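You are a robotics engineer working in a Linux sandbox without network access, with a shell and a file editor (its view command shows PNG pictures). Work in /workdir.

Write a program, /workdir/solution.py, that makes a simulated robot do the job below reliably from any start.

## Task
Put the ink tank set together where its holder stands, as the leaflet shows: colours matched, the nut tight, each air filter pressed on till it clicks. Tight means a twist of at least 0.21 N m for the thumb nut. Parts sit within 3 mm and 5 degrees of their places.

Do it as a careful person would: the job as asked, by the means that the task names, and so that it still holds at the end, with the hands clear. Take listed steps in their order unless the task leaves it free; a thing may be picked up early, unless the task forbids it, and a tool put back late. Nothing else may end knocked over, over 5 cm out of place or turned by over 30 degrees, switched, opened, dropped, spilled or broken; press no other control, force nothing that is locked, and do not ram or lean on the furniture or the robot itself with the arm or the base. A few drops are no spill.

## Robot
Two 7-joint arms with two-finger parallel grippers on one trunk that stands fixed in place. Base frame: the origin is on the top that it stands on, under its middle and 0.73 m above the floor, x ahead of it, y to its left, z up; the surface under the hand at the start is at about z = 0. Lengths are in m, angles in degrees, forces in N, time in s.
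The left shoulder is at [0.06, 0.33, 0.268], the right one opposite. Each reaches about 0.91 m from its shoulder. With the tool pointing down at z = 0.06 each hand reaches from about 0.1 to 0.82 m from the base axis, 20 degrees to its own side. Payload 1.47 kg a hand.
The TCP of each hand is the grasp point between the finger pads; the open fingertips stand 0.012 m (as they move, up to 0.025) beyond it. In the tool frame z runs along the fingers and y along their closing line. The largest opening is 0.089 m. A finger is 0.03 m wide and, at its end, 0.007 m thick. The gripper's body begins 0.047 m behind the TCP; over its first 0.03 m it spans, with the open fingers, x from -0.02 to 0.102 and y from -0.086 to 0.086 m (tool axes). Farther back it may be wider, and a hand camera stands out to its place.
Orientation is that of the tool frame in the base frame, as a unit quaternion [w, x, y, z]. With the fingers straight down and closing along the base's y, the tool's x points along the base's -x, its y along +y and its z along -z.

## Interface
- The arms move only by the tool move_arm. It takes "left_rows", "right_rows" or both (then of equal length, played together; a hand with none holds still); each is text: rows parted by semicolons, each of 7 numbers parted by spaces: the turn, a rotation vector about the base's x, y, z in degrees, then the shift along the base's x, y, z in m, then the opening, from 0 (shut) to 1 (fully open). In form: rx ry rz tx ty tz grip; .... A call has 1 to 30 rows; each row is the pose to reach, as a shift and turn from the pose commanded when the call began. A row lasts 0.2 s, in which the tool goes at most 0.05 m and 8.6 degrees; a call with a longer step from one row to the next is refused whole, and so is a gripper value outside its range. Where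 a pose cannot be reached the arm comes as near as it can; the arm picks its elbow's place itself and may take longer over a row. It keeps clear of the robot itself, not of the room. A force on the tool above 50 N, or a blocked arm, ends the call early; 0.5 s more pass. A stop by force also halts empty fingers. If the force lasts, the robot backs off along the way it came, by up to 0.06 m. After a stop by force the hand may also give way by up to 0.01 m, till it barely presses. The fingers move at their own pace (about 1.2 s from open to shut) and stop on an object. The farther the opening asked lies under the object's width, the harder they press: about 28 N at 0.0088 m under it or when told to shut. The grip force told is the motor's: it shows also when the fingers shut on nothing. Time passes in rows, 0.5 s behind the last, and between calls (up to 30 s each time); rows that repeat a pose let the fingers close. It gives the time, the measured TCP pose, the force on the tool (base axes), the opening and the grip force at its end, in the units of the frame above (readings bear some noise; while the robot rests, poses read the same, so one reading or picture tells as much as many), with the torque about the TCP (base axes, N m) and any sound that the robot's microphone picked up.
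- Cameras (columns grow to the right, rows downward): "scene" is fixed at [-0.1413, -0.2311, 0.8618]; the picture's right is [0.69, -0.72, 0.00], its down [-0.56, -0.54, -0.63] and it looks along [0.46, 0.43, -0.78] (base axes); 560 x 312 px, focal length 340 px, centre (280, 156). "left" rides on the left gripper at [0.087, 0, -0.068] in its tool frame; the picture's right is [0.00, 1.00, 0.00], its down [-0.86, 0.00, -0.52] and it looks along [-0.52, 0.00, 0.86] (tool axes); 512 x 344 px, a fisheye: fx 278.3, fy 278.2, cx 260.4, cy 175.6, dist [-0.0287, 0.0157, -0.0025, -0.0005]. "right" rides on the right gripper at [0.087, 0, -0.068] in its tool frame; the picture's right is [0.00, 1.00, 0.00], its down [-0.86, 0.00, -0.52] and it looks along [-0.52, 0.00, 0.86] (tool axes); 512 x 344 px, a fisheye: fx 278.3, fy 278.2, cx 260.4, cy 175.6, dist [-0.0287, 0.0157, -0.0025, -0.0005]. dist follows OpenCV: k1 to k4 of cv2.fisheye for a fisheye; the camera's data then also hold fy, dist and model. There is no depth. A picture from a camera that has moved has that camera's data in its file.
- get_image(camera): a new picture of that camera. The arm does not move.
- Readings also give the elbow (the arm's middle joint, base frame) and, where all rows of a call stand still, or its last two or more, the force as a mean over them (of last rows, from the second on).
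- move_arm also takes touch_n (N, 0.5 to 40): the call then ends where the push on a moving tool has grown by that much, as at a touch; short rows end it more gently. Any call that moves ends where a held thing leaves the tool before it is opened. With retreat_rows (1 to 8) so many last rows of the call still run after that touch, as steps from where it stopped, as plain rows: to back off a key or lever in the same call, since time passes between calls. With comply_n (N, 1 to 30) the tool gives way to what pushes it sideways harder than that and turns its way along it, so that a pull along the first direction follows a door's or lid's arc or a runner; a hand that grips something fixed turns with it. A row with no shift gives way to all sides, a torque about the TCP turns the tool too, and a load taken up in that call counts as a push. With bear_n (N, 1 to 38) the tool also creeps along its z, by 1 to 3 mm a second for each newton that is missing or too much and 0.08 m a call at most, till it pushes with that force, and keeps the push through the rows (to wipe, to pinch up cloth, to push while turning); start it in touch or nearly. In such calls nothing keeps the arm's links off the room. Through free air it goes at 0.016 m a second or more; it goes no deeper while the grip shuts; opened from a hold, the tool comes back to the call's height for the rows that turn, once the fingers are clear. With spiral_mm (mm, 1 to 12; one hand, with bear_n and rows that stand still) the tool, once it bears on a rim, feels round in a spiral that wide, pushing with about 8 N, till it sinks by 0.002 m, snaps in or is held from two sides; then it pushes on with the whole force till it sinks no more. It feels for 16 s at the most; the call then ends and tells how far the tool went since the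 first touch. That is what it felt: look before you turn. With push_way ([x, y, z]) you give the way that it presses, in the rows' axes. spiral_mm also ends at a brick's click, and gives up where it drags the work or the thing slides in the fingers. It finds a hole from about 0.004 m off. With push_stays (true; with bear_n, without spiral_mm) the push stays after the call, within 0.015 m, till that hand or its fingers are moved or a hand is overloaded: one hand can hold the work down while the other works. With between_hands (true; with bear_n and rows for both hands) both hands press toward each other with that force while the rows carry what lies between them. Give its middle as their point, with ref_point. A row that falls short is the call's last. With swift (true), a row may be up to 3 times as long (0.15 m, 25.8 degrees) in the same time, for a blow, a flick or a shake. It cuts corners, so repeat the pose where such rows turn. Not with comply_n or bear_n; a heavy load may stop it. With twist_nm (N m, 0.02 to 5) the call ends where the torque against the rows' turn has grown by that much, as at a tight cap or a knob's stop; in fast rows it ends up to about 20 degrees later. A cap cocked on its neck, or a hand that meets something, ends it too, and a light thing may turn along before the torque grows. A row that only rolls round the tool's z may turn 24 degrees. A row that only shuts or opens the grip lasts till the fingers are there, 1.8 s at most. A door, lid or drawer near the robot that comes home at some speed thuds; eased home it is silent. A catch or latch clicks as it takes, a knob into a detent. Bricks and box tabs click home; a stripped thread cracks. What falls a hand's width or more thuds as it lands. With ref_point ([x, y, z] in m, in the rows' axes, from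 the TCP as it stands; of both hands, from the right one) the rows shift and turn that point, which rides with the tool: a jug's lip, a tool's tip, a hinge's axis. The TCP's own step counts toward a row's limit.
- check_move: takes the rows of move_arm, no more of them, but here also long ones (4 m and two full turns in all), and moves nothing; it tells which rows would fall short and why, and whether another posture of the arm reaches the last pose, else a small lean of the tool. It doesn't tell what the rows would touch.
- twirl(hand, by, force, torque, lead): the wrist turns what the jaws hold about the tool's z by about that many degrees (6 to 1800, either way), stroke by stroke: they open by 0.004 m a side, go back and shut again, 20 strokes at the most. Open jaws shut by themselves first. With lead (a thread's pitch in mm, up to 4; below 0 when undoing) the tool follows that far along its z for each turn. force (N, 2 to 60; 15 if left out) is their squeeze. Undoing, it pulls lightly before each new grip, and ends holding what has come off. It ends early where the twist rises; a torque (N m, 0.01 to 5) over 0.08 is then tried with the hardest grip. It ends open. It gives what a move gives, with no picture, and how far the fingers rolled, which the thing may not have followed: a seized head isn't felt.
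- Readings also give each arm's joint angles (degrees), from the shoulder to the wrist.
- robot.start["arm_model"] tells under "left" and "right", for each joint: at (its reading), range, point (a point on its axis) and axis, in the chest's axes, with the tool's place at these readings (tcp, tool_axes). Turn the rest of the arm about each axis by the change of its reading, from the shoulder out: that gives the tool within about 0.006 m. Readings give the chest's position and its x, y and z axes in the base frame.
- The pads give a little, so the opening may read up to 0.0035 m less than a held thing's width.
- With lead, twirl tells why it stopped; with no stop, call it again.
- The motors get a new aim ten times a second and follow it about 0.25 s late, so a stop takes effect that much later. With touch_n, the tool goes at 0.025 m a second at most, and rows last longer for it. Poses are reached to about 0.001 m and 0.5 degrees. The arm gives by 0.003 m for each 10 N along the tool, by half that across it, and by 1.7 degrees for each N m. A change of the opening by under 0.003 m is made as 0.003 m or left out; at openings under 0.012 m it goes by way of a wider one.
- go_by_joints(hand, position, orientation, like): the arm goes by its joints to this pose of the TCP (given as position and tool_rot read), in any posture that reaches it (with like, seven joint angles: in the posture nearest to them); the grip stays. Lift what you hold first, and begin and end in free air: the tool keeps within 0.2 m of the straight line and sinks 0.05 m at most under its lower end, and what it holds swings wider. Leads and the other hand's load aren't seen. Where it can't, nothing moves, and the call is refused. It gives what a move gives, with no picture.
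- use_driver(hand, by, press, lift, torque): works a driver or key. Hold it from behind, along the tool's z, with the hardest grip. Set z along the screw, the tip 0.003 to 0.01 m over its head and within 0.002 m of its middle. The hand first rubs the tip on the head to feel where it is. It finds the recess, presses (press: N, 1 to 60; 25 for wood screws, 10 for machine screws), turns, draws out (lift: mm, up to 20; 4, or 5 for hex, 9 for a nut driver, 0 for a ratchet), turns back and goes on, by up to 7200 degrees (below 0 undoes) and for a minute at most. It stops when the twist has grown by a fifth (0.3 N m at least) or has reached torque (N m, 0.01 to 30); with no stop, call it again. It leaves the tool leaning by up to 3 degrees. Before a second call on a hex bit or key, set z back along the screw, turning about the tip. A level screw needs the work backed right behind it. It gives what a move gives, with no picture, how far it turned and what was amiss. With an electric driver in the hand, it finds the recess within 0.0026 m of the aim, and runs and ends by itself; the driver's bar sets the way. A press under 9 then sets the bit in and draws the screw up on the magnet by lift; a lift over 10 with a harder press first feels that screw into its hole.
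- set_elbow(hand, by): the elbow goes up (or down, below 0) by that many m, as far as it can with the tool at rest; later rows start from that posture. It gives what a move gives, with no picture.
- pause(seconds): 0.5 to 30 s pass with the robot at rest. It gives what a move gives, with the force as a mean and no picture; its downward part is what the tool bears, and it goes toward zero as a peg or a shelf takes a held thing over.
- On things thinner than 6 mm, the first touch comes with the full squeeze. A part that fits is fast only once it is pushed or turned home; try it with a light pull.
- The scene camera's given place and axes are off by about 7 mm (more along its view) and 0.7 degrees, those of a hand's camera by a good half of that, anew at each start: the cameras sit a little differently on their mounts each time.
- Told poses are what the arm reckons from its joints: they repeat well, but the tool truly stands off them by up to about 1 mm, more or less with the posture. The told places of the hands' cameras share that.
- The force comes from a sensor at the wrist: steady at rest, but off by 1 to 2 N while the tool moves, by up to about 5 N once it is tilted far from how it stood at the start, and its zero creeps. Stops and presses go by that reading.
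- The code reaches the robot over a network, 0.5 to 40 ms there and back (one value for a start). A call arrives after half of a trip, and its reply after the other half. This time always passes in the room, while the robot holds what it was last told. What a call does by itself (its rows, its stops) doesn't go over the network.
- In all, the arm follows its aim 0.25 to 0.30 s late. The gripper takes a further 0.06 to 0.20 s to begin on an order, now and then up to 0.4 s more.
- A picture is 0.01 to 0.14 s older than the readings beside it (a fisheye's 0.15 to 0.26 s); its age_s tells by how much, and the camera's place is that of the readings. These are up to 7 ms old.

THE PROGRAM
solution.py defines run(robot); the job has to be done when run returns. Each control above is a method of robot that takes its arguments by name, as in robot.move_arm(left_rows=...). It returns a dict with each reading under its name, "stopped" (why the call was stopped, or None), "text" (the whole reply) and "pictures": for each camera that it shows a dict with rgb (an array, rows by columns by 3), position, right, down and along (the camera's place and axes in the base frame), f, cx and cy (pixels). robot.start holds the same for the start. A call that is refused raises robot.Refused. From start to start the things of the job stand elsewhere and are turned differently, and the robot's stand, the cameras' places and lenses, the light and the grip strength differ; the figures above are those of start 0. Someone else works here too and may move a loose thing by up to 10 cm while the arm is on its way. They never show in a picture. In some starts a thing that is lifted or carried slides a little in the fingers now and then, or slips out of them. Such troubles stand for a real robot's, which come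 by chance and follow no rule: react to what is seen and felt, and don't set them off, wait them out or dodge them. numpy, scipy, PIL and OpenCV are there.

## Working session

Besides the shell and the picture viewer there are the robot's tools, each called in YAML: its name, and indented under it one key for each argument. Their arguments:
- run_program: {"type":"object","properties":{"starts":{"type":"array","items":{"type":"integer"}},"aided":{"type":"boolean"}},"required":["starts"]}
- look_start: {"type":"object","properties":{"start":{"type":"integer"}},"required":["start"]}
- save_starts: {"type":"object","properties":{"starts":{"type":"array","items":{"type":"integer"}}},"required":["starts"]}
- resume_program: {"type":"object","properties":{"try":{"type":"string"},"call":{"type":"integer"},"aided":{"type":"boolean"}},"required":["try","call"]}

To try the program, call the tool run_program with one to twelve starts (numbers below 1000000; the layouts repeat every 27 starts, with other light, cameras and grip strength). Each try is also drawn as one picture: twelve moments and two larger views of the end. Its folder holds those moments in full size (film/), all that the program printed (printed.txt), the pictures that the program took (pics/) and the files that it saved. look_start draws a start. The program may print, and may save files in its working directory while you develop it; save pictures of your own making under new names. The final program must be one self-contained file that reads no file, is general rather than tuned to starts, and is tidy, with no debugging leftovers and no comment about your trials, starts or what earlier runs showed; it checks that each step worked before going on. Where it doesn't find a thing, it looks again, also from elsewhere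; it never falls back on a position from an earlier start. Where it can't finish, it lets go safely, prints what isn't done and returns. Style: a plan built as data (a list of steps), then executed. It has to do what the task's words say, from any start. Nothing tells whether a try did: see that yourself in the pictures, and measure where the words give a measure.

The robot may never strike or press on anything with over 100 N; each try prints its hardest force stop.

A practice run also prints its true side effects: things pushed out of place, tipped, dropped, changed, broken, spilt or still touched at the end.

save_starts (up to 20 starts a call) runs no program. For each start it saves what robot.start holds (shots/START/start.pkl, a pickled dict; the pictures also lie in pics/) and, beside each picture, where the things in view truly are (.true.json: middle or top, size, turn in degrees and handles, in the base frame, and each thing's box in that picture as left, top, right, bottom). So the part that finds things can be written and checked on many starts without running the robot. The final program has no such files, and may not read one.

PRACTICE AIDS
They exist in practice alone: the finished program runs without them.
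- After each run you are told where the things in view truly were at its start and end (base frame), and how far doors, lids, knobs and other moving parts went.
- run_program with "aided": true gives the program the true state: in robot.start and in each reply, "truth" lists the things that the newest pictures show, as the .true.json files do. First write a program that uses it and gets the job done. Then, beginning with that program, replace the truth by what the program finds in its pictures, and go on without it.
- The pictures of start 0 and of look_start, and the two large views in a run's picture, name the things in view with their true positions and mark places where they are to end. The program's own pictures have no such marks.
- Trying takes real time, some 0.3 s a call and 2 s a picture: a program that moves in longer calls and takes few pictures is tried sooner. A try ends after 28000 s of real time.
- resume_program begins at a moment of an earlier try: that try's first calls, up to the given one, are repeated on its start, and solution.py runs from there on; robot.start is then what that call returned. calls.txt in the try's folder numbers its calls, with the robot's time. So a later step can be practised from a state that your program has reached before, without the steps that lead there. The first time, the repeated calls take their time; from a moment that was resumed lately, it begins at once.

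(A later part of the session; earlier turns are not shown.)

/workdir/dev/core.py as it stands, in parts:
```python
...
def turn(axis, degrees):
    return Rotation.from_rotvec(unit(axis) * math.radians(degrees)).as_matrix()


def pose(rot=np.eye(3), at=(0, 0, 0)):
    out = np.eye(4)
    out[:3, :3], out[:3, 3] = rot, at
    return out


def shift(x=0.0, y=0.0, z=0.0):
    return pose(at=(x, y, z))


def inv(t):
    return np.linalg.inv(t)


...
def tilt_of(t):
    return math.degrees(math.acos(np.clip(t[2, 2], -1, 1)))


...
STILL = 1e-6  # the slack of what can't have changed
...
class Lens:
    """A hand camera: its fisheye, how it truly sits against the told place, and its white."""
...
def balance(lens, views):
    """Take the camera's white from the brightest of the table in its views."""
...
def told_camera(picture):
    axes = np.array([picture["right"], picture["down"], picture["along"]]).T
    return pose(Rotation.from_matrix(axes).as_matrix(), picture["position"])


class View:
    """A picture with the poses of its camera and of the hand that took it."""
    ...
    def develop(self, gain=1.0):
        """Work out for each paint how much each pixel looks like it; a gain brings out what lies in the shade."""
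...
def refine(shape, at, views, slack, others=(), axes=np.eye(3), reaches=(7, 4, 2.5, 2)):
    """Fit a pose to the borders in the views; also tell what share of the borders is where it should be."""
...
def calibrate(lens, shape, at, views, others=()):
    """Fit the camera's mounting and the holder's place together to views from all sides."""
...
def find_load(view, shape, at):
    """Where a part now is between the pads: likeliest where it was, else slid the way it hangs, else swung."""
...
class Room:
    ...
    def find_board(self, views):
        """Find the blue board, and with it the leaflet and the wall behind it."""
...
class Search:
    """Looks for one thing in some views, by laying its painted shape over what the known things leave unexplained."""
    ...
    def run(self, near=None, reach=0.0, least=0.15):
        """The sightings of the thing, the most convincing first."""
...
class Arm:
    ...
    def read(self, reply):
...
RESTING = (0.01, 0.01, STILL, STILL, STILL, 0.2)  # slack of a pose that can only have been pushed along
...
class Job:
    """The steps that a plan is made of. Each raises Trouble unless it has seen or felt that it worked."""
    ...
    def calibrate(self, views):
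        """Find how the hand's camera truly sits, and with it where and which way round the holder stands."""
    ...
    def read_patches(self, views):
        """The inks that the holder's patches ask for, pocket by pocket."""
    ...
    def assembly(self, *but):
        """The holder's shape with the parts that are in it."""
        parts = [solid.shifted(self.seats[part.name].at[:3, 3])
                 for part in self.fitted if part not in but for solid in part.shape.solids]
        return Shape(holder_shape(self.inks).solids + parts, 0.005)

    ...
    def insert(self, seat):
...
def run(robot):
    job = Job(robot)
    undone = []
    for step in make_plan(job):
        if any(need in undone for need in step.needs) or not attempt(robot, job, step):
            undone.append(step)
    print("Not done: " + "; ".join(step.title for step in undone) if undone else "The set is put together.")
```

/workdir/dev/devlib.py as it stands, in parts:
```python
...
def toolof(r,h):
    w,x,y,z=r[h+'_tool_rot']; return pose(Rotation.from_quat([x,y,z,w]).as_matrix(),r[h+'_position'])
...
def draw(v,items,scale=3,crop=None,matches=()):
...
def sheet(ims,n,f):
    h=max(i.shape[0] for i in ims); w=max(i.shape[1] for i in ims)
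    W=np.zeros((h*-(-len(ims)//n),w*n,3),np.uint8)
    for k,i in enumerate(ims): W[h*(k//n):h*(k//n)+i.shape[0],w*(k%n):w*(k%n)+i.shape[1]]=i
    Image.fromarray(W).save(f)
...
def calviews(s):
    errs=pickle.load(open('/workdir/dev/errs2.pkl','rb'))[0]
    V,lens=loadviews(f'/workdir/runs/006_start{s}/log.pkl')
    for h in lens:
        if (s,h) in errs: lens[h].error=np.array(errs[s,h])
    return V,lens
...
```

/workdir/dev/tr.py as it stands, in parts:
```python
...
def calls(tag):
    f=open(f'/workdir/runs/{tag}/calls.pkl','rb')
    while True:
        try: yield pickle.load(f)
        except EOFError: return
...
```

run_program:
  starts: [165,171,172,174,182,183,187,188]

```text
start 165: the program ran to its end; ended at 852 s after 494 calls; force stops 0; side effects: none; picture: runs/028_start165/film.png
truly, at the start (base frame, m): cyan ink tank middle [0.424, 0.219, 0.059], turned -98.0 degrees; magenta ink tank middle [0.265, 0.497, 0.059], turned 1.0 degrees; yellow ink tank middle [0.393, 0.457, 0.059], turned 34.0 degrees; black ink tank middle [0.222, 0.378, 0.059], turned -78.0 degrees; clamp bar middle [0.232, -0.065, 0.026], turned -90.0 degrees; cyan air filter middle [0.29, -0.148, 0.02], turned -27.0 degrees; magenta air filter middle [0.381, -0.034, 0.02], turned 79.0 degrees; yellow air filter middle [0.142, -0.023, 0.011], turned -156.0 degrees; black air filter middle [0.436, -0.067, 0.02], turned 0.0 degrees; thumb nut middle [0.281, -0.079, 0.023], turned 51.0 degrees; leaflet middle [0.635, 0.175, 0.133], turned -90.0 degrees; blue project board middle [0.355, 0.175, 0.011], turned -90.0 degrees; tank holder middle [0.262, 0.175, 0.064], turned -90.0 degrees
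truly, at the end (base frame, m): cyan ink tank middle [0.269, 0.254, 0.067], turned -91.0 degrees; magenta ink tank middle [0.269, 0.212, 0.067], turned -91.0 degrees; yellow ink tank middle [0.268, 0.139, 0.067], turned -91.0 degrees; black ink tank middle [0.268, 0.097, 0.067], turned -90.0 degrees; clamp bar middle [0.258, 0.176, 0.102], turned -90.0 degrees; cyan air filter middle [0.259, 0.254, 0.12], turned -82.0 degrees; magenta air filter middle [0.259, 0.212, 0.12], turned 74.0 degrees; yellow air filter middle [0.258, 0.139, 0.12], turned 79.0 degrees; black air filter middle [0.258, 0.097, 0.12], turned -2.0 degrees; thumb nut middle [0.259, 0.176, 0.121], turned 12.0 degrees; box of coloured card middle [-0.005, -0.63, 0.039], turned -180.0 degrees
The set is put together.

start 171: the program ran to its end; ended at 817 s after 468 calls; force stops 0; side effects: none; picture: runs/028_start171/film.png
truly, at the start (base frame, m): cyan ink tank middle [0.386, 0.23, 0.059], turned -96.0 degrees; magenta ink tank middle [0.204, 0.517, 0.059], turned 4.0 degrees; yellow ink tank middle [0.357, 0.4, 0.059], turned 110.0 degrees; black ink tank middle [0.269, 0.475, 0.059], turned 1.0 degrees; clamp bar middle [0.232, -0.065, 0.026], turned -90.0 degrees; cyan air filter middle [0.28, -0.174, 0.02], turned -40.0 degrees; magenta air filter middle [0.394, 0.124, 0.02], turned -136.0 degrees; yellow air filter middle [0.175, -0.005, 0.011], turned 66.0 degrees; black air filter middle [0.459, -0.051, 0.02], turned -162.0 degrees; thumb nut middle [0.127, 0.108, 0.014], turned -103.0 degrees; tank holder middle [0.262, 0.175, 0.064], turned -90.0 degrees; blue project board middle [0.355, 0.175, 0.011], turned -90.0 degrees; leaflet middle [0.635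, 0.175, 0.133], turned -90.0 degrees
truly, at the end (base frame, m): cyan ink tank middle [0.27, 0.254, 0.067], turned -90.0 degrees; magenta ink tank middle [0.27, 0.212, 0.067], turned -90.0 degrees; yellow ink tank middle [0.27, 0.139, 0.067], turned -90.0 degrees; black ink tank middle [0.27, 0.097, 0.067], turned -90.0 degrees; clamp bar middle [0.26, 0.176, 0.102], turned 90.0 degrees; cyan air filter middle [0.26, 0.254, 0.12], turned 145.0 degrees; magenta air filter middle [0.26, 0.212, 0.12], turned 49.0 degrees; yellow air filter middle [0.26, 0.139, 0.12], turned 157.0 degrees; black air filter middle [0.26, 0.097, 0.12], turned -161.0 degrees; thumb nut middle [0.26, 0.175, 0.121], turned -162.0 degrees; box of coloured card middle [-0.005, -0.63, 0.039], turned 180.0 degrees
The set is put together.

start 172: the program ran to its end; ended at 844 s after 498 calls; force stops 0; side effects: none; picture: runs/028_start172/film.png
truly, at the start (base frame, m): cyan ink tank middle [0.334, 0.035, 0.059], turned 83.0 degrees; magenta ink tank middle [0.192, 0.536, 0.059], turned -114.0 degrees; yellow ink tank middle [0.413, 0.513, 0.059], turned 76.0 degrees; black ink tank middle [0.229, 0.41, 0.059], turned -104.0 degrees; clamp bar middle [0.232, -0.065, 0.026], turned -90.0 degrees; cyan air filter middle [0.275, -0.162, 0.02], turned -173.0 degrees; magenta air filter middle [0.407, 0.055, 0.02], turned -178.0 degrees; yellow air filter middle [0.174, -0.07, 0.011], turned 14.0 degrees; black air filter middle [0.422, -0.066, 0.02], turned 166.0 degrees; thumb nut middle [0.102, 0.123, 0.014], turned 7.0 degrees; tank holder middle [0.262, 0.175, 0.064], turned -90.0 degrees; blue project board middle [0.355, 0.175, 0.011], turned -90.0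 degrees; leaflet middle [0.635, 0.175, 0.133], turned -90.0 degrees
truly, at the end (base frame, m): cyan ink tank middle [0.27, 0.253, 0.067], turned -90.0 degrees; magenta ink tank middle [0.27, 0.211, 0.067], turned -90.0 degrees; yellow ink tank middle [0.27, 0.139, 0.067], turned -90.0 degrees; black ink tank middle [0.27, 0.096, 0.067], turned -90.0 degrees; clamp bar middle [0.26, 0.175, 0.102], turned -90.0 degrees; cyan air filter middle [0.26, 0.253, 0.12], turned 2.0 degrees; magenta air filter middle [0.26, 0.211, 0.12], turned -9.0 degrees; yellow air filter middle [0.26, 0.139, 0.12], turned -72.0 degrees; black air filter middle [0.26, 0.096, 0.12], turned 167.0 degrees; thumb nut middle [0.26, 0.175, 0.121], turned -76.0 degrees; box of coloured card middle [-0.005, -0.63, 0.039], turned 180.0 degrees
put the yellow filter on its tank: the hand met something on its way to the yellow filter
The set is put together.

start 174: the program ran to its end; ended at 1097 s after 645 calls; force stops 0; side effects: none; picture: runs/028_start174/film.png
truly, at the start (base frame, m): cyan ink tank middle [0.378, 0.16, 0.059], turned 33.0 degrees; magenta ink tank middle [0.251, 0.522, 0.059], turned -44.0 degrees; yellow ink tank middle [0.397, 0.492, 0.059], turned 153.0 degrees; black ink tank middle [0.214, 0.376, 0.059], turned 84.0 degrees; clamp bar middle [0.232, -0.065, 0.026], turned -90.0 degrees; cyan air filter middle [0.096, -0.11, 0.011], turned -95.0 degrees; magenta air filter middle [0.375, 0.047, 0.02], turned 132.0 degrees; yellow air filter middle [0.274, -0.065, 0.02], turned -78.0 degrees; black air filter middle [0.4, -0.06, 0.02], turned -47.0 degrees; thumb nut middle [0.171, -0.005, 0.014], turned -140.0 degrees; blue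 project board middle [0.355, 0.175, 0.011], turned -90.0 degrees; tank holder middle [0.262, 0.175, 0.064], turned -90.0 degrees; leaflet middle [0.635, 0.175, 0.133], turned -90.0 degrees
truly, at the end (base frame, m): cyan ink tank middle [0.27, 0.253, 0.067], turned -90.0 degrees; magenta ink tank middle [0.27, 0.212, 0.067], turned -90.0 degrees; yellow ink tank middle [0.27, 0.14, 0.067], turned -90.0 degrees; black ink tank middle [0.27, 0.097, 0.067], turned -90.0 degrees; clamp bar middle [0.26, 0.176, 0.102], turned 90.0 degrees; cyan air filter middle [0.26, 0.253, 0.12], turned 26.0 degrees; magenta air filter middle [0.26, 0.212, 0.12], turned -46.0 degrees; yellow air filter middle [0.26, 0.14, 0.12], turned -80.0 degrees; black air filter middle [0.26, 0.097, 0.12], turned -52.0 degrees; thumb nut middle [0.26, 0.175, 0.121], turned -53.0 degrees; box of coloured card middle [-0.005, -0.63, 0.039], turned -180.0 degrees
put the black tank into its pocket: something is in the way of the black tank
put the black tank into its pocket: something is in the way of the black tank
put the black tank into its pocket: something is in the way of the black tank
put the black tank into its pocket: something is in the way of the black tank
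put the black tank into its pocket: something is in the way of the black tank
put the black tank into its pocket: the black tank slipped out of the fingers
put the black tank into its pocket: the black tank slipped out of the fingers
put the black tank into its pocket: the black tank slipped out of the fingers
The set is put together.

start 182: the program ran to its end; ended at 957 s after 563 calls; force stops 0; side effects: none; picture: runs/028_start182/film.png
truly, at the start (base frame, m): cyan ink tank middle [0.38, 0.368, 0.059], turned 110.0 degrees; magenta ink tank middle [0.297, 0.459, 0.059], turned -88.0 degrees; yellow ink tank middle [0.394, 0.472, 0.059], turned -17.0 degrees; black ink tank middle [0.19, 0.52, 0.059], turned 111.0 degrees; clamp bar middle [0.232, -0.065, 0.026], turned -90.0 degrees; cyan air filter middle [0.174, -0.12, 0.011], turned 15.0 degrees; magenta air filter middle [0.374, 0.081, 0.02], turned 76.0 degrees; yellow air filter middle [0.191, 0.109, 0.02], turned -73.0 degrees; black air filter middle [0.394, -0.162, 0.02], turned -142.0 degrees; thumb nut middle [0.088, 0.168, 0.014], turned -139.0 degrees; tank holder middle [0.262, 0.175, 0.064], turned -90.0 degrees; leaflet middle [0.64, 0.174, 0.133], turned -89.0 degrees; blue project board middle [0.355, 0.175, 0.011], turned -90.0 degrees
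truly, at the end (base frame, m): cyan ink tank middle [0.27, 0.253, 0.067], turned -91.0 degrees; magenta ink tank middle [0.27, 0.212, 0.067], turned -91.0 degrees; yellow ink tank middle [0.269, 0.14, 0.067], turned -90.0 degrees; black ink tank middle [0.27, 0.097, 0.067], turned -90.0 degrees; clamp bar middle [0.259, 0.175, 0.102], turned -90.0 degrees; cyan air filter middle [0.26, 0.254, 0.12], turned -76.0 degrees; magenta air filter middle [0.26, 0.212, 0.12], turned 142.0 degrees; yellow air filter middle [0.259, 0.14, 0.12], turned -1.0 degrees; black air filter middle [0.26, 0.097, 0.12], turned -140.0 degrees; thumb nut middle [0.26, 0.175, 0.121], turned 160.0 degrees; box of coloured card middle [-0.005, -0.63, 0.039], turned 180.0 degrees
put the magenta filter on its tank: the fingers didn't shut on the magenta filter
The set is put together.

start 183: the program ran to its end; ended at 1060 s after 648 calls; force stops 0; side effects: none; picture: runs/028_start183/film.png
truly, at the start (base frame, m): cyan ink tank middle [0.403, 0.225, 0.059], turned -48.0 degrees; magenta ink tank middle [0.19, 0.417, 0.059], turned -55.0 degrees; yellow ink tank middle [0.429, 0.501, 0.059], turned 110.0 degrees; black ink tank middle [0.273, 0.488, 0.059], turned -52.0 degrees; clamp bar middle [0.232, -0.065, 0.026], turned -90.0 degrees; cyan air filter middle [0.296, -0.188, 0.02], turned -78.0 degrees; magenta air filter middle [0.427, -0.027, 0.02], turned 162.0 degrees; yellow air filter middle [0.273, 0.033, 0.02], turned 94.0 degrees; black air filter middle [0.385, -0.061, 0.02], turned 52.0 degrees; thumb nut middle [0.119, -0.087, 0.014], turned -24.0 degrees; tank holder middle [0.262, 0.175, 0.064], turned -90.0 degrees; blue project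 board middle [0.355, 0.175, 0.011], turned -90.0 degrees; leaflet middle [0.64, 0.183, 0.133], turned -89.0 degrees
truly, at the end (base frame, m): cyan ink tank middle [0.27, 0.253, 0.067], turned -90.0 degrees; magenta ink tank middle [0.271, 0.21, 0.067], turned -90.0 degrees; yellow ink tank middle [0.27, 0.139, 0.067], turned -90.0 degrees; black ink tank middle [0.27, 0.096, 0.067], turned -90.0 degrees; clamp bar middle [0.259, 0.175, 0.102], turned 90.0 degrees; cyan air filter middle [0.26, 0.253, 0.12], turned 108.0 degrees; magenta air filter middle [0.261, 0.21, 0.12], turned -16.0 degrees; yellow air filter middle [0.26, 0.139, 0.12], turned 117.0 degrees; black air filter middle [0.26, 0.096, 0.12], turned 57.0 degrees; thumb nut middle [0.26, 0.175, 0.121], turned -139.0 degrees; box of coloured card middle [-0.005, -0.63, 0.039], turned 180.0 degrees
put the magenta tank into its pocket: the magenta tank slipped out of the fingers
put the magenta tank into its pocket: the magenta tank slipped out of the fingers
put the yellow tank into its pocket: the yellow tank slipped out of the fingers
lay the clamp bar over the tanks: the clamp bar slipped out of the fingers
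The set is put together.

start 187: the program ran to its end; ended at 1107 s after 661 calls; force stops 1, the hardest at 50 N; side effects: none; picture: runs/028_start187/film.png
truly, at the start (base frame, m): cyan ink tank middle [0.442, 0.286, 0.059], turned -77.0 degrees; magenta ink tank middle [0.281, 0.509, 0.059], turned 174.0 degrees; yellow ink tank middle [0.387, 0.524, 0.059], turned -147.0 degrees; black ink tank middle [0.204, 0.374, 0.059], turned 95.0 degrees; clamp bar middle [0.232, -0.065, 0.026], turned -90.0 degrees; cyan air filter middle [0.286, -0.159, 0.02], turned 79.0 degrees; magenta air filter middle [0.381, 0.012, 0.02], turned 81.0 degrees; yellow air filter middle [0.305, -0.055, 0.02], turned 180.0 degrees; black air filter middle [0.45, -0.053, 0.02], turned 37.0 degrees; thumb nut middle [0.133, 0.188, 0.014], turned 67.0 degrees; leaflet middle [0.635, 0.175, 0.133], turned -90.0 degrees; blue project board middle [0.355, 0.175, 0.011], turned -90.0 degrees; tank holder middle [0.262, 0.175, 0.064], turned -90.0 degrees
truly, at the end (base frame, m): cyan ink tank middle [0.27, 0.253, 0.067], turned -91.0 degrees; magenta ink tank middle [0.27, 0.211, 0.067], turned -91.0 degrees; yellow ink tank middle [0.27, 0.139, 0.067], turned -91.0 degrees; black ink tank middle [0.27, 0.096, 0.067], turned -90.0 degrees; clamp bar middle [0.26, 0.174, 0.102], turned -91.0 degrees; cyan air filter middle [0.26, 0.253, 0.12], turned 79.0 degrees; magenta air filter middle [0.26, 0.211, 0.12], turned 84.0 degrees; yellow air filter middle [0.26, 0.139, 0.12], turned 178.0 degrees; black air filter middle [0.259, 0.096, 0.12], turned 34.0 degrees; thumb nut middle [0.26, 0.175, 0.121], turned 65.0 degrees; box of coloured card middle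 [-0.005, -0.63, 0.039], turned 180.0 degrees
put the magenta tank into its pocket: the yellow tank is no longer where it was
put the magenta tank into its pocket: the yellow tank is no longer where it was
put the yellow tank into its pocket: the yellow tank slipped out of the fingers
lay the clamp bar over the tanks: the clamp bar slipped out of the fingers
The set is put together.

start 188: the program ran to its end; ended at 942 s after 532 calls; force stops 0; side effects: none; picture: runs/028_start188/film.png
truly, at the start (base frame, m): cyan ink tank middle [0.451, 0.315, 0.059], turned -122.0 degrees; magenta ink tank middle [0.229, 0.388, 0.059], turned 65.0 degrees; yellow ink tank middle [0.434, 0.419, 0.059], turned -128.0 degrees; black ink tank middle [0.303, 0.542, 0.059], turned 53.0 degrees; clamp bar middle [0.232, -0.065, 0.026], turned -90.0 degrees; cyan air filter middle [0.3, -0.165, 0.02], turned 85.0 degrees; magenta air filter middle [0.387, 0.139, 0.02], turned -52.0 degrees; yellow air filter middle [0.149, 0.19, 0.011], turned -16.0 degrees; black air filter middle [0.423, -0.128, 0.02], turned -161.0 degrees; thumb nut middle [0.187, 0.071, 0.023], turned 178.0 degrees; leaflet middle [0.635, 0.175, 0.133], turned -90.0 degrees; blue project board middle [0.355, 0.175, 0.011], turned -90.0 degrees; tank holder middle [0.262, 0.175, 0.064], turned -90.0 degrees
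truly, at the end (base frame, m): cyan ink tank middle [0.27, 0.253, 0.067], turned -90.0 degrees; magenta ink tank middle [0.27, 0.211, 0.067], turned -90.0 degrees; yellow ink tank middle [0.27, 0.139, 0.067], turned -90.0 degrees; black ink tank middle [0.269, 0.097, 0.067], turned -90.0 degrees; clamp bar middle [0.259, 0.174, 0.102], turned -91.0 degrees; cyan air filter middle [0.26, 0.253, 0.12], turned 89.0 degrees; magenta air filter middle [0.26, 0.211, 0.12], turned -55.0 degrees; yellow air filter middle [0.259, 0.139, 0.12], turned 150.0 degrees; black air filter middle [0.259, 0.097, 0.12], turned -164.0 degrees; thumb nut middle [0.26, 0.175, 0.121], turned 65.0 degrees; box of coloured card middle [-0.005, -0.63, 0.039], turned 180.0 degrees
put the magenta tank into its pocket: the magenta tank slipped out of the fingers
The set is put together.
```

```bash
cd /workdir; cat dev/p8_arm.py; cat dev/pv.py; grep -v "s \(move_arm\|go_by_joints\|pause\|get_image\|twirl\)$" runs/028_start187/calls.txt | head; grep -v "s \(move_arm\|go_by_joints\|pause\|get_image\|twirl\)$" runs/028_start174/calls.txt | head; cat runs/028_start174/printed.txt | head -3
```

```text
# ---------------------------------------------------------------- an arm at work

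class Trouble(Exception):
    """A try at a step went wrong; astray are the things that have to be found anew."""

    def __init__(self, why, *astray):
        super().__init__(why)
        self.astray = astray


class Hopeless(Trouble):
    """Trying again wouldn't help."""


class Arm:
    """One arm's controls, with what it last read and what it holds."""

    def __init__(self, robot, hand, room):
        self.robot, self.hand, self.room = robot, hand, room
        self.body = Body(robot.start, hand, room)
        self.lens = Lens(robot.start["pictures"][hand])
        self.calibrated = False
        self.load = self.held = self.width = None  # the part in the fingers, its pose there and its width
        self.goal = np.eye(4)  # the pose that it last set out for
        self.heard = ""
        self.read(robot.start)
        self.grip = self.opening

    def read(self, reply):
        w, *xyz = reply[f"{self.hand}_tool_rot"]
        self.tool = pose(Rotation.from_quat([*xyz, w]).as_matrix(), reply[f"{self.hand}_position"])
        self.joints = np.array(reply[f"{self.hand}_joint angles"])
        self.force = np.array(reply[f"{self.hand}_ft_force"])
        self.opening = reply[f"{self.hand}_opening"]
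        self.stopped = reply.get("stopped")
        self.heard += str(reply.get("heard") or "")

    def call(self, control, **arguments):
        reply = getattr(self.robot, control)(**arguments)
        self.read(reply)
        if self.load and self.opening < self.width - 0.005:
            thing = self.load
            self.unload()
            raise Trouble(f"the {thing.name} slipped out of the fingers", thing)
        return reply

    def expect_free_way(self):
        """A move that should have met nothing must not have been stopped."""
        if self.stopped:
            why = self.stopped
            self.call("pause", seconds=1.0)
            raise self.give_up(f"the {self.hand} arm was stopped: {why}")

    def rows(self, steps, **options):
        """Play steps, each a turn and a shift from the commanded pose."""
        text = ";".join(" ".join(f"{v:.5f}" for v in (*step, min(1.0, self.grip / WIDEST))) for step in steps)
        self.call("move_arm", **{f"{self.hand}_rows": text}, **options)

    def step(self, by):
        self.rows([(0, 0, 0, *by)] * 3)

    def toward(self, target, pace, **options):
        spin = Rotation.from_matrix(target[:3, :3] @ self.tool[:3, :3].T).as_rotvec(degrees=True)
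        way = target[:3, 3] - self.tool[:3, 3]
        count = min(30, math.ceil(max(np.linalg.norm(way) / pace, np.linalg.norm(spin) / 6, 1)))
        self.rows(np.outer(np.arange(1, count + 1) / count, [*spin, *way]), **options)

    def give_up(self, why, *astray):
        """The trouble to raise where the goal can't be got to; it won't be chosen again."""
        self.body.refused.append(self.goal)
        return Trouble(why, *astray)

    def expect_at(self, target):
        if not np.less(gap(self.tool, target), (0.004, 3)).all():
            raise self.give_up(f"the {self.hand} arm fell short")

    def go(self, target):
        """Go straight to a pose through free air."""
        self.toward(target, 0.02)
        self.expect_free_way()
        self.expect_at(target)

    def creep(self, target, touch=5.0):
        """Go straight toward a pose till something is touched; tell how far off that was."""
        self.toward(target, 0.004, touch_n=touch)
        if not self.stopped:
            self.expect_at(target)
        return gap(self.tool, target)[0]

        self.grip = opening
        self.rows([np.zeros(6)])

    def balls(self):
        hand = hand_balls(self.opening)
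        return np.vstack([hand, raised(self.load.shape.outline(self.held), 0.0)]) if self.load else hand

    def rise(self):
        target = aloft(self.tool, self.balls())
        if gap(self.tool, target)[0] > 0.003:
            self.go(target)

    def swing(self, joints, splits=2):
        tool = self.body.chain.forward(joints)[0][0]
        *xyz, w = Rotation.from_matrix(tool[:3, :3]).as_quat().tolist()
        try:
            self.call("go_by_joints", hand=self.hand, position=tool[:3, 3].tolist(), orientation=[w, *xyz],
                      like=joints.tolist())
        except self.robot.Refused as refusal:
            if not splits:
                raise self.give_up(f"the {self.hand} arm can't get there: {refusal}") from refusal
            self.swing((self.joints + joints) / 2, splits - 1)
            self.swing(joints, splits - 1)
        self.expect_free_way()

    def travel(self, target):
        """Rise, and cross over to where the way to the target leaves the cruising height."""
        self.rise()
        self.goal = target
        route = self.body.route(self.joints, target, self.balls(), self.room.obstacles())
        if route is None:
            raise self.give_up(f"the {self.hand} arm has no free way")
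        for joints in route:
            self.swing(joints)

    def look(self):
        self.call("pause", seconds=0.5)
        view = View(self.robot.get_image(camera=self.hand)["pictures"][self.hand], self.lens, self.tool, self.opening)
        if self.load:
            self.held = inv(self.tool) @ find_load(view, self.load.shape, self.tool @ self.held)
            view.riders.append((self.load.shape, self.tool @ self.held))
        return view

    def look_at(self, target, side, slant, distance):
        """A view of the target from about there, in a list that is empty if the arm can't get there."""
        tool = self.body.vantage(target, side, slant, distance, self.balls(), self.room.obstacles())
        if tool is None:
            return []
        try:
            self.travel(tool)
        except Trouble as trouble:
            if trouble.astray:
                raise
            return []
        return [self.look()]

    def take_up(self, thing, held, width):
        """Shut the fingers on a part and make sure that it is between them."""
        self.set_grip(0.0)
        if abs(self.opening - width + 0.0005) > 0.003:
            raise Trouble(f"the fingers didn't shut on the {thing.name}", thing)
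        self.load, self.held, self.width = thing, held, width
        self.room.things.remove(thing)

    def unload(self):
        """The part has left the fingers: it is taken to rest under where it was."""
        thing, at = self.load, self.tool @ self.held
        xy = apply(at, thing.shape.middle)[:2]
        thing.at = thing.rested(at[:3, :3], xy, self.room.level(xy, thing))
        self.room.things.append(thing)
        self.load = None

    def release(self):
        if self.load:
            self.unload()
        self.set_grip(self.opening + 2 * GAP)

    def relax(self, tare):
        """Give way till the tool hardly presses on anything."""
        for _ in range(6):
            push = self.force - tare
            if np.linalg.norm(push) < 2.5:
                break
            self.step(0.0004 * push)

    def feel_for_hole(self, reach_mm, tare):
        self.rows([np.zeros(6)] * 4, bear_n=9, spiral_mm=reach_mm)
        self.relax(tare)

    def press_till_click(self):
        """Press down in small steps that give way sideways, so that the push stays straight; then ease off."""
        self.step(np.zeros(3))
        tare, start, way = self.force, self.tool[:3, 3], np.zeros(3)
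        self.heard = ""
        for _ in range(20):
            push = self.force - tare
            if "snap" in self.heard or push[2] > 40 or self.stopped:
                break
            by = np.r_[(0.0003 * push + 0.4 * (start - self.tool[:3, 3]))[:2], -0.002]
            self.step(by)
            way += by
        if not self.stopped:
            self.step(-way)
        self.relax(tare)
        return "snap" in self.heard

    def twirl(self, turns):
        """Screw what is between the fingers on or off; tell how many turns that came to."""
        options = {"torque": NUT_TORQUE, "force": 20} if turns > 0 else {"force": 40}
        reply = self.call("twirl", hand=self.hand, by=360 * turns, lead=math.copysign(1000 * PITCH, turns), **options)
        self.grip = self.opening
        return reply["fingers rolled"] / 360

    def resists_twist(self, torque):
        """Grip what is between the fingers and try to turn it on."""
        self.set_grip(0.0)
        self.rows(np.outer(np.arange(1, 29) * 0.25, [*self.tool[:3, 2], 0, 0, 0]), twist_nm=torque)
        resists = "torque" in (self.stopped or "")
        self.release()
        return resists
import sys; sys.path.insert(0,'/workdir/dev')
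from devlib import *
from tr import calls
tag=sys.argv[1]; want=[int(x) for x in sys.argv[2:]]; n=0; ims=[]
for name,kw,o in calls(tag):
    if name=='get_image':
        n+=1
        if n in want: ims.append(cv2.imdecode(list(o['pictures'].values())[0]['rgb'],1))
sheet(ims,min(3,len(ims)),'/tmp/a.png')
put the black tank into its pocket: something is in the way of the black tank
put the black tank into its pocket: something is in the way of the black tank
put the black tank into its pocket: something is in the way of the black tank
```

```bash
cd /workdir; cat > dev/pl.py <<'E'
"""pl.py RUN a b : camera places of pictures a..b of a run without logs;  pl.py RUN -s n n n : sheet"""
import sys,glob,json,cv2,numpy as np
d='/workdir/runs/'+sys.argv[1]; P=sorted(glob.glob(d+'/pics/*.png'),key=lambda s:(int(s.split('/')[-1].split('_')[0])))
P={int(p.split('/')[-1].split('_')[0]):p for p in P}
C=[l.split() for l in open(d+'/calls.txt') if l[0].isdigit()]; G=[c for c in C if c[3]=='get_image']
if sys.argv[2]=='-s':
    ims=[]
    for n in sys.argv[3:]:
        im=cv2.resize(cv2.imread(P[int(n)]),(384,258)); cv2.putText(im,n,(5,20),0,.7,(0,0,255),2); ims.append(im)
    ims+=[ims[0]*0]*(-len(ims)%4); cv2.imwrite('/tmp/a.png',np.vstack([np.hstack(ims[i:i+4]) for i in range(0,len(ims),4)]))
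else:
    for n in range(int(sys.argv[2]),int(sys.argv[3])+1):
        j=json.load(open(P[n][:-3]+'json')); c=G[n-1]; nxt=[x[3][:2] for x in C[int(c[0]):int(G[n][0])-1]]
        print(n,c[0],c[1],np.round(j['position'],3),' '.join(nxt))
E
ls runs/028_start174/pics | head -8; head -3 runs/028_start174/calls.txt; python3 dev/pl.py 028_start174 36 92
```

```text
000_left.json
000_left.png
000_right.json
000_right.png
000_scene.json
000_scene.png
005_left.json
005_left.png
1 3.6 s go_by_joints
2 8.6 s go_by_joints
3 9.6 s pause
36 139 230.7 [ 0.275 -0.12   0.358] go paTraceback (most recent call last):
  File "/workdir/dev/pl.py", line 13, in <module>
    j=json.load(open(P[n][:-3]+'json')); c=G[n-1]; nxt=[x[3][:2] for x in C[int(c[0]):int(G[n][0])-1]]
                     ~^^^
KeyError: 37
```

```bash
cd /workdir; python3 - <<'E'
s=open('dev/pl.py').read()
s=s.replace("P={int(p.split('/')[-1].split('_')[0]):p for p in P}","P=dict(enumerate([p for p in P if not p.split('/')[-1].startswith('000')],1))")
open('dev/pl.py','w').write(s)
E
ls runs/028_start174/pics/*.png | wc -l; grep -c get_image runs/028_start174/calls.txt; python3 dev/pl.py 028_start174 38 90
```

```text
151
148
38 145 238.0 [0.22  0.167 0.222] go mo pa
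39 149 250.9 [0.362 0.364 0.191] mo pa
40 152 253.2 [0.349 0.362 0.148] mo mo mo mo pa
41 158 263.1 [0.369 0.36  0.221] go pa
42 161 267.2 [0.335 0.324 0.221] mo mo pa
43 165 276.1 [0.334 0.324 0.221] go go pa
44 169 283.1 [0.317 0.532 0.221] mo mo pa
45 173 291.6 [0.318 0.532 0.221] go pa
46 176 295.4 [0.546 0.436 0.221] mo mo pa
47 180 303.9 [0.547 0.436 0.222] go pa
48 183 306.8 [0.507 0.505 0.22 ] mo mo pa
49 187 315.3 [0.505 0.506 0.221] go pa
50 190 318.4 [0.395 0.552 0.221] mo mo pa
51 194 326.7 [0.396 0.552 0.221] go go pa
52 198 332.7 [0.416 0.324 0.221] mo mo go pa
53 203 338.1 [0.348 0.252 0.368] go pa
54 206 342.0 [0.582 0.512 0.222] go pa
55 209 346.2 [0.292 0.523 0.36 ] go pa
56 212 349.2 [0.23  0.586 0.258] go pa
57 215 353.2 [0.474 0.599 0.258] go pa
58 218 357.1 [0.363 0.382 0.259] go pa
59 221 360.0 [0.362 0.411 0.307] go pa
60 224 364.2 [0.487 0.607 0.284] go pa
61 227 368.5 [0.257 0.573 0.307] go mo pa
62 231 381.8 [0.335 0.579 0.288] mo pa
63 234 384.3 [0.344 0.549 0.22 ] mo mo mo mo pa
64 240 393.7 [0.333 0.581 0.298] go go pa
65 244 399.1 [0.35  0.247 0.2  ] mo mo mo mo mo go pa
66 252 413.8 [0.329 0.18  0.33 ] go pa
67 255 417.3 [0.513 0.445 0.36 ] go pa
68 258 421.5 [0.31  0.503 0.36 ] go mo pa
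69 262 427.9 [0.481 0.395 0.241] mo mo mo mo go mo go pa
70 271 443.7 [0.203 0.069 0.33 ] go pa
71 274 447.1 [0.496 0.206 0.361] go pa
72 277 450.7 [0.276 0.423 0.223] go pa
73 280 454.1 [0.364 0.474 0.258] go pa
74 283 458.1 [0.583 0.367 0.258] go pa
75 286 462.0 [0.381 0.23  0.259] go pa
76 289 464.9 [0.394 0.256 0.307] go pa
77 292 469.1 [0.553 0.364 0.308] go pa
78 295 473.1 [0.356 0.487 0.283] go mo pa
79 299 482.3 [0.546 0.478 0.174] mo pa
80 302 484.8 [0.532 0.46  0.11 ] mo mo mo mo pa
81 308 494.3 [0.55  0.48  0.183] go go mo go pa
82 314 502.7 [0.3   0.525 0.34 ] go pa
83 317 506.8 [0.62  0.376 0.228] go pa
84 320 510.2 [0.344 0.207 0.283] go pa
85 323 513.5 [0.285 0.22  0.368] go pa
86 326 517.4 [0.612 0.344 0.222] go pa
87 329 521.8 [0.331 0.47  0.36 ] go mo pa
88 333 528.5 [0.491 0.355 0.242] mo mo mo mo go pa
89 340 541.6 [0.269 0.011 0.293] mo pa
90 343 548.1 [0.27  0.009 0.201] mo mo mo mo mo pa
```

```bash
cd /workdir; python3 dev/pl.py 028_start174 30 37; python3 dev/pl.py 028_start174 -s 38 39 40 41 42 43 44 46 48 50 52 56
```

```text
30 111 187.3 [0.571 0.576 0.369] go pa
31 114 191.5 [0.387 0.37  0.36 ] go mo pa
32 118 196.1 [0.474 0.452 0.238] mo mo mo mo go pa
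33 125 211.3 [0.27  0.228 0.291] mo pa
34 128 217.9 [0.269 0.227 0.2  ] mo mo mo mo mo pa
35 135 226.3 [0.27  0.227 0.21 ] mo go pa
36 139 230.7 [0.125 0.46  0.36 ] go pa
37 142 234.8 [0.399 0.432 0.368] go pa
```

View /tmp/a.png

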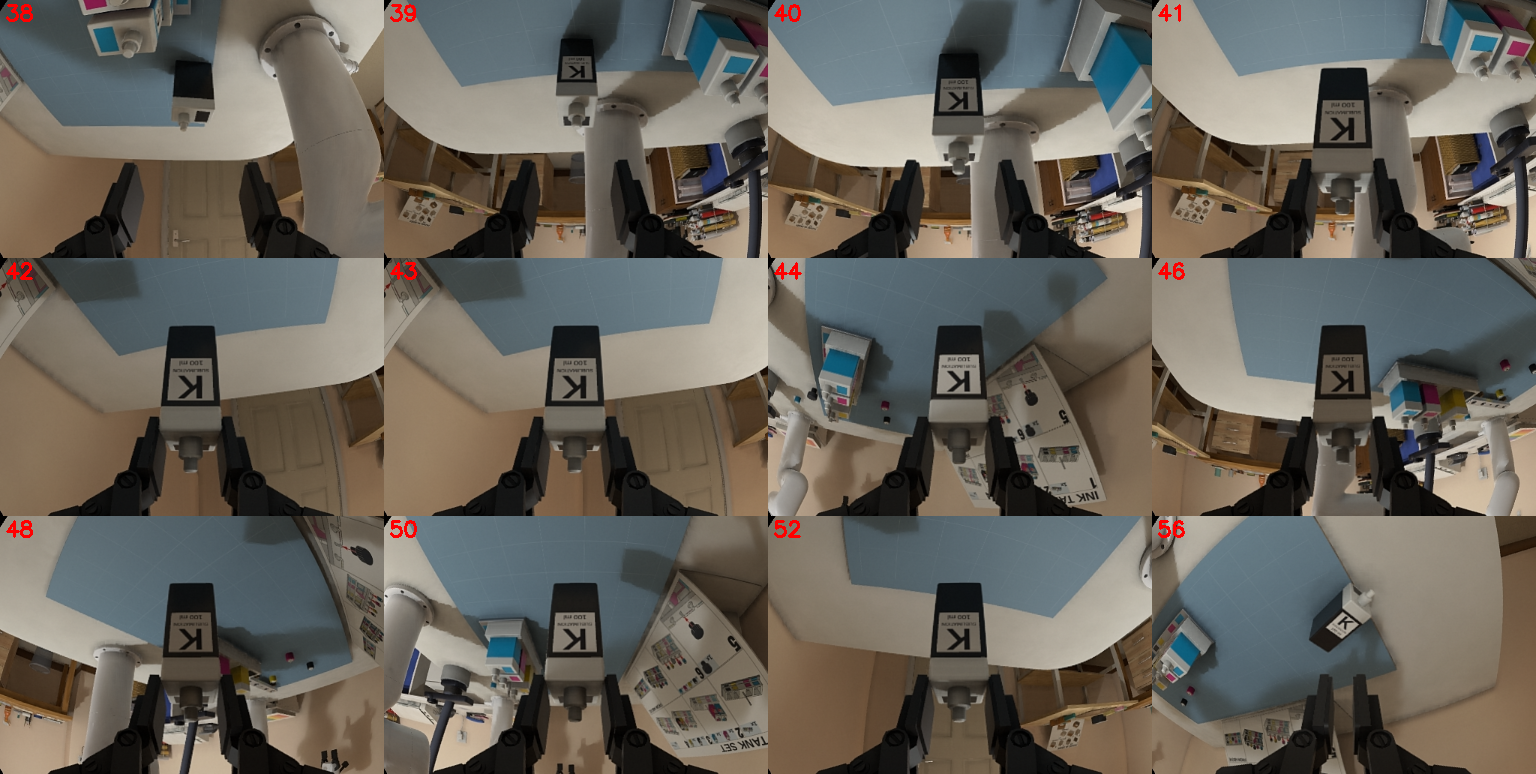

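```bash
cd /workdir/dev; export OMP_NUM_THREADS=1; sed -n '152,200p' ../runs/028_start174/calls.txt | awk '{printf "%s:%s:%s ",$1,$2,substr($4,1,2)}'; echo; cat > nolog.py <<'E'
"""views of a run without logs"""
import sys,glob,json; sys.path.insert(0,'/workdir/dev')
from devlib import *
def loadpic(p):
    j=json.load(open(p[:-3]+'json')); j['rgb']=cv2.imread(p)[...,::-1].copy(); return j
def nologviews(tag,layout,hand='left'):
    d='/workdir/runs/'+tag+'/pics/'; p0=loadpic(d+'000_%s.png'%hand); lens=Lens(p0)
    st=pickle.load(open(f'/workdir/shots/{layout}/start.pkl','rb'))
    mount=inv(toolof(st,hand))@told_camera(st['pictures'][hand])
    P=sorted([p for p in glob.glob(d+'*.png') if not p.split('/')[-1].startswith('000')],key=lambda s:int(s.split('/')[-1].split('_')[0]))
    def view(n,op=.05):
        p=loadpic(P[n-1]); return View(p,lens,told_camera(p)@inv(mount),op)
    return st,lens,view
class R:
    class Refused(Exception): pass
def nologsetup(tag,layout):
    st,lens,view=nologviews(tag,layout); r=R(); r.start=st; V=[view(n,.088) for n in range(1,15)]
    job=Job(r); job.arm=job.arms[0]; job.arm.lens=lens
    balance(lens,V[:10]); job.room.find_board(V[:10])
    job.holder.at=Search(job.room,job.holder,V[:10]).run()[0].at
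    for v in V[10:]: v.develop()
    job.calibrate(V[10:]); job.inks=job.read_patches(V[10:]); job.holder.shape=job.assembly(); job.room.find_board(V)
    return job,V,view
E
cat > /tmp/q.py <<'E'
import sys; sys.path.insert(0,'/workdir/dev')
from nolog import *
np.set_printoptions(precision=4,suppress=True,linewidth=200)
job,V,view=nologsetup('028_start174',12); t=job.things['black tank']
at=Search(job.room,t,[view(n,.088) for n in (36,37,38)]).run(np.array([.214,.376]),.1)[0].at
v=view(40,.07); at,sh=refine(t.shape,at,[v],RESTING); print('on board',at[:3,3],sh,'tool tilt',tilt_of(v.tool))
held=inv(v.tool@shift(z=.07))@at; print('planned held',held[:3,3],'tcp in tank',inv(held)[:3,3])
ims=[]; h=held
for n in 41,42,43,46,52:
    v=view(n,.034); f=find_load(v,t.shape,v.tool@h); h=inv(v.tool)@f
    best=(0,)
    v.riders=[]
    for dz in np.arange(-.03,.012,.004):
      for sw in (-12,-6,0,6,12):
        s=shift(z=dz)@v.tool@pose(turn(Y,sw))@held
        a,sh=refine(t.shape,s,[v],[.002,.001,.002,STILL,.05,STILL],axes=v.tool[:3,:3],reaches=(6,3,2))
        if sh>best[0]: best=(sh,a)
    print(n,'find_load: tcp in tank',inv(h)[:3,3],'share %.2f'%refine(t.shape,f,[v],[STILL]*6,reaches=(2,))[1],'| wide search',(inv(best[1])@v.tool)[:3,3],'tilt %.1f share %.2f'%(tilt_of(best[1]),best[0]))
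    ims.append(draw(v,[(t.shape,f)],1.0))
sheet(ims,3,'/tmp/a.png')
E
python3 /tmp/q.py
```

```text
152:253.2:ge 153:254.1:mo 154:258.1:mo 155:259.9:mo 156:262.0:mo 157:263.1:pa 158:263.1:ge 159:266.2:go 160:267.2:pa 161:267.2:ge 162:273.2:mo 163:275.0:mo 164:276.0:pa 165:276.1:ge 166:278.3:go 167:282.0:go 168:283.1:pa 169:283.1:ge 170:288.8:mo 171:290.6:mo 172:291.6:pa 173:291.6:ge 174:294.4:go 175:295.4:pa 176:295.4:ge 177:301.2:mo 178:302.8:mo 179:303.9:pa 180:303.9:ge 181:305.8:go 182:306.8:pa 183:306.8:ge 184:312.6:mo 185:314.2:mo 186:315.3:pa 187:315.3:ge 188:317.3:go 189:318.3:pa 190:318.4:ge 191:324.1:mo 192:325.7:mo 193:326.7:pa 194:326.7:ge 195:328.8:go 196:331.6:go 197:332.6:pa 198:332.7:ge 199:334.3:mo 200:335.5:mo 
on board [0.213  0.3761 0.009 ] 0.7714415695609116 tool tilt 149.53942504118885
planned held [ 0.0399 -0.0004  0.0509] tcp in tank [0.0086 0.0003 0.0641]
41 find_load: tcp in tank [0.0086 0.0003 0.0641] share 0.02 | wide search [0.0109 0.0014 0.0783] tilt 11.5 share 0.34
42 find_load: tcp in tank [0.0086 0.0003 0.0641] share 0.04 | wide search [0.0107 0.0014 0.0785] tilt 11.3 share 0.31
43 find_load: tcp in tank [0.0086 0.0003 0.0641] share 0.03 | wide search [0.0063 0.0021 0.0857] tilt 0.1 share 0.33
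46 find_load: tcp in tank [0.0086 0.0003 0.0641] share 0.04 | wide search [0.0108 0.0017 0.0818] tilt 13.1 share 0.34
52 find_load: tcp in tank [0.0086 0.0003 0.0641] share 0.04 | wide search [0.0109 0.0018 0.0817] tilt 12.6 share 0.36
```

```bash
cd /workdir/dev; export OMP_NUM_THREADS=1; cat > /tmp/q.py <<'E'
import sys; sys.path.insert(0,'/workdir/dev')
from nolog import *
np.set_printoptions(precision=4,suppress=True,linewidth=200)
job,V,view=nologsetup('028_start174',12); t=job.things['black tank']
at=Search(job.room,t,[view(n,.088) for n in (36,37,38)]).run(np.array([.214,.376]),.1)[0].at
v=view(40,.07); at,sh=refine(t.shape,at,[v],RESTING)
held=inv(v.tool@shift(z=.07))@at
ims=[draw(v,[(t.shape,at)],1.0)]
for n in 41,42,52:
    v=view(n,.034); best=(0,); v.riders=[]
    for dz in np.arange(-.036,.012,.004):
     for dx in np.arange(-.02,.021,.005):
      for sw in (-10,0,10):
        s=v.tool@pose(turn(Y,sw))@held@shift(dx,0,dz)
        a,sh=refine(t.shape,s,[v],[.003,.001,.003,.01,.08,.01],axes=v.tool[:3,:3],reaches=(6,3,2))
        if sh>best[0]: best=(sh,a)
    print(n,'tcp in tank',(inv(best[1])@v.tool)[:3,3],'tilt %.1f share %.2f'%(tilt_of(best[1]),best[0]), 'tool tilt',tilt_of(v.tool),flush=True)
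    if n==41: ims.append(draw(v,[(t.shape,v.tool@held)],1.0))
    ims.append(draw(v,[(t.shape,best[1])],1.0))
sheet(ims,3,'/tmp/a.png')
E
python3 /tmp/q.py
```

```text
41 tcp in tank [-0.0167 -0.0003  0.0962] tilt 0.3 share 0.69 tool tilt 150.15201620541035
42 tcp in tank [-0.0155 -0.0004  0.0957] tilt 0.8 share 0.64 tool tilt 150.1065806195929
52 tcp in tank [-0.0174 -0.0005  0.1012] tilt 1.9 share 0.70 tool tilt 150.08632393207154
```

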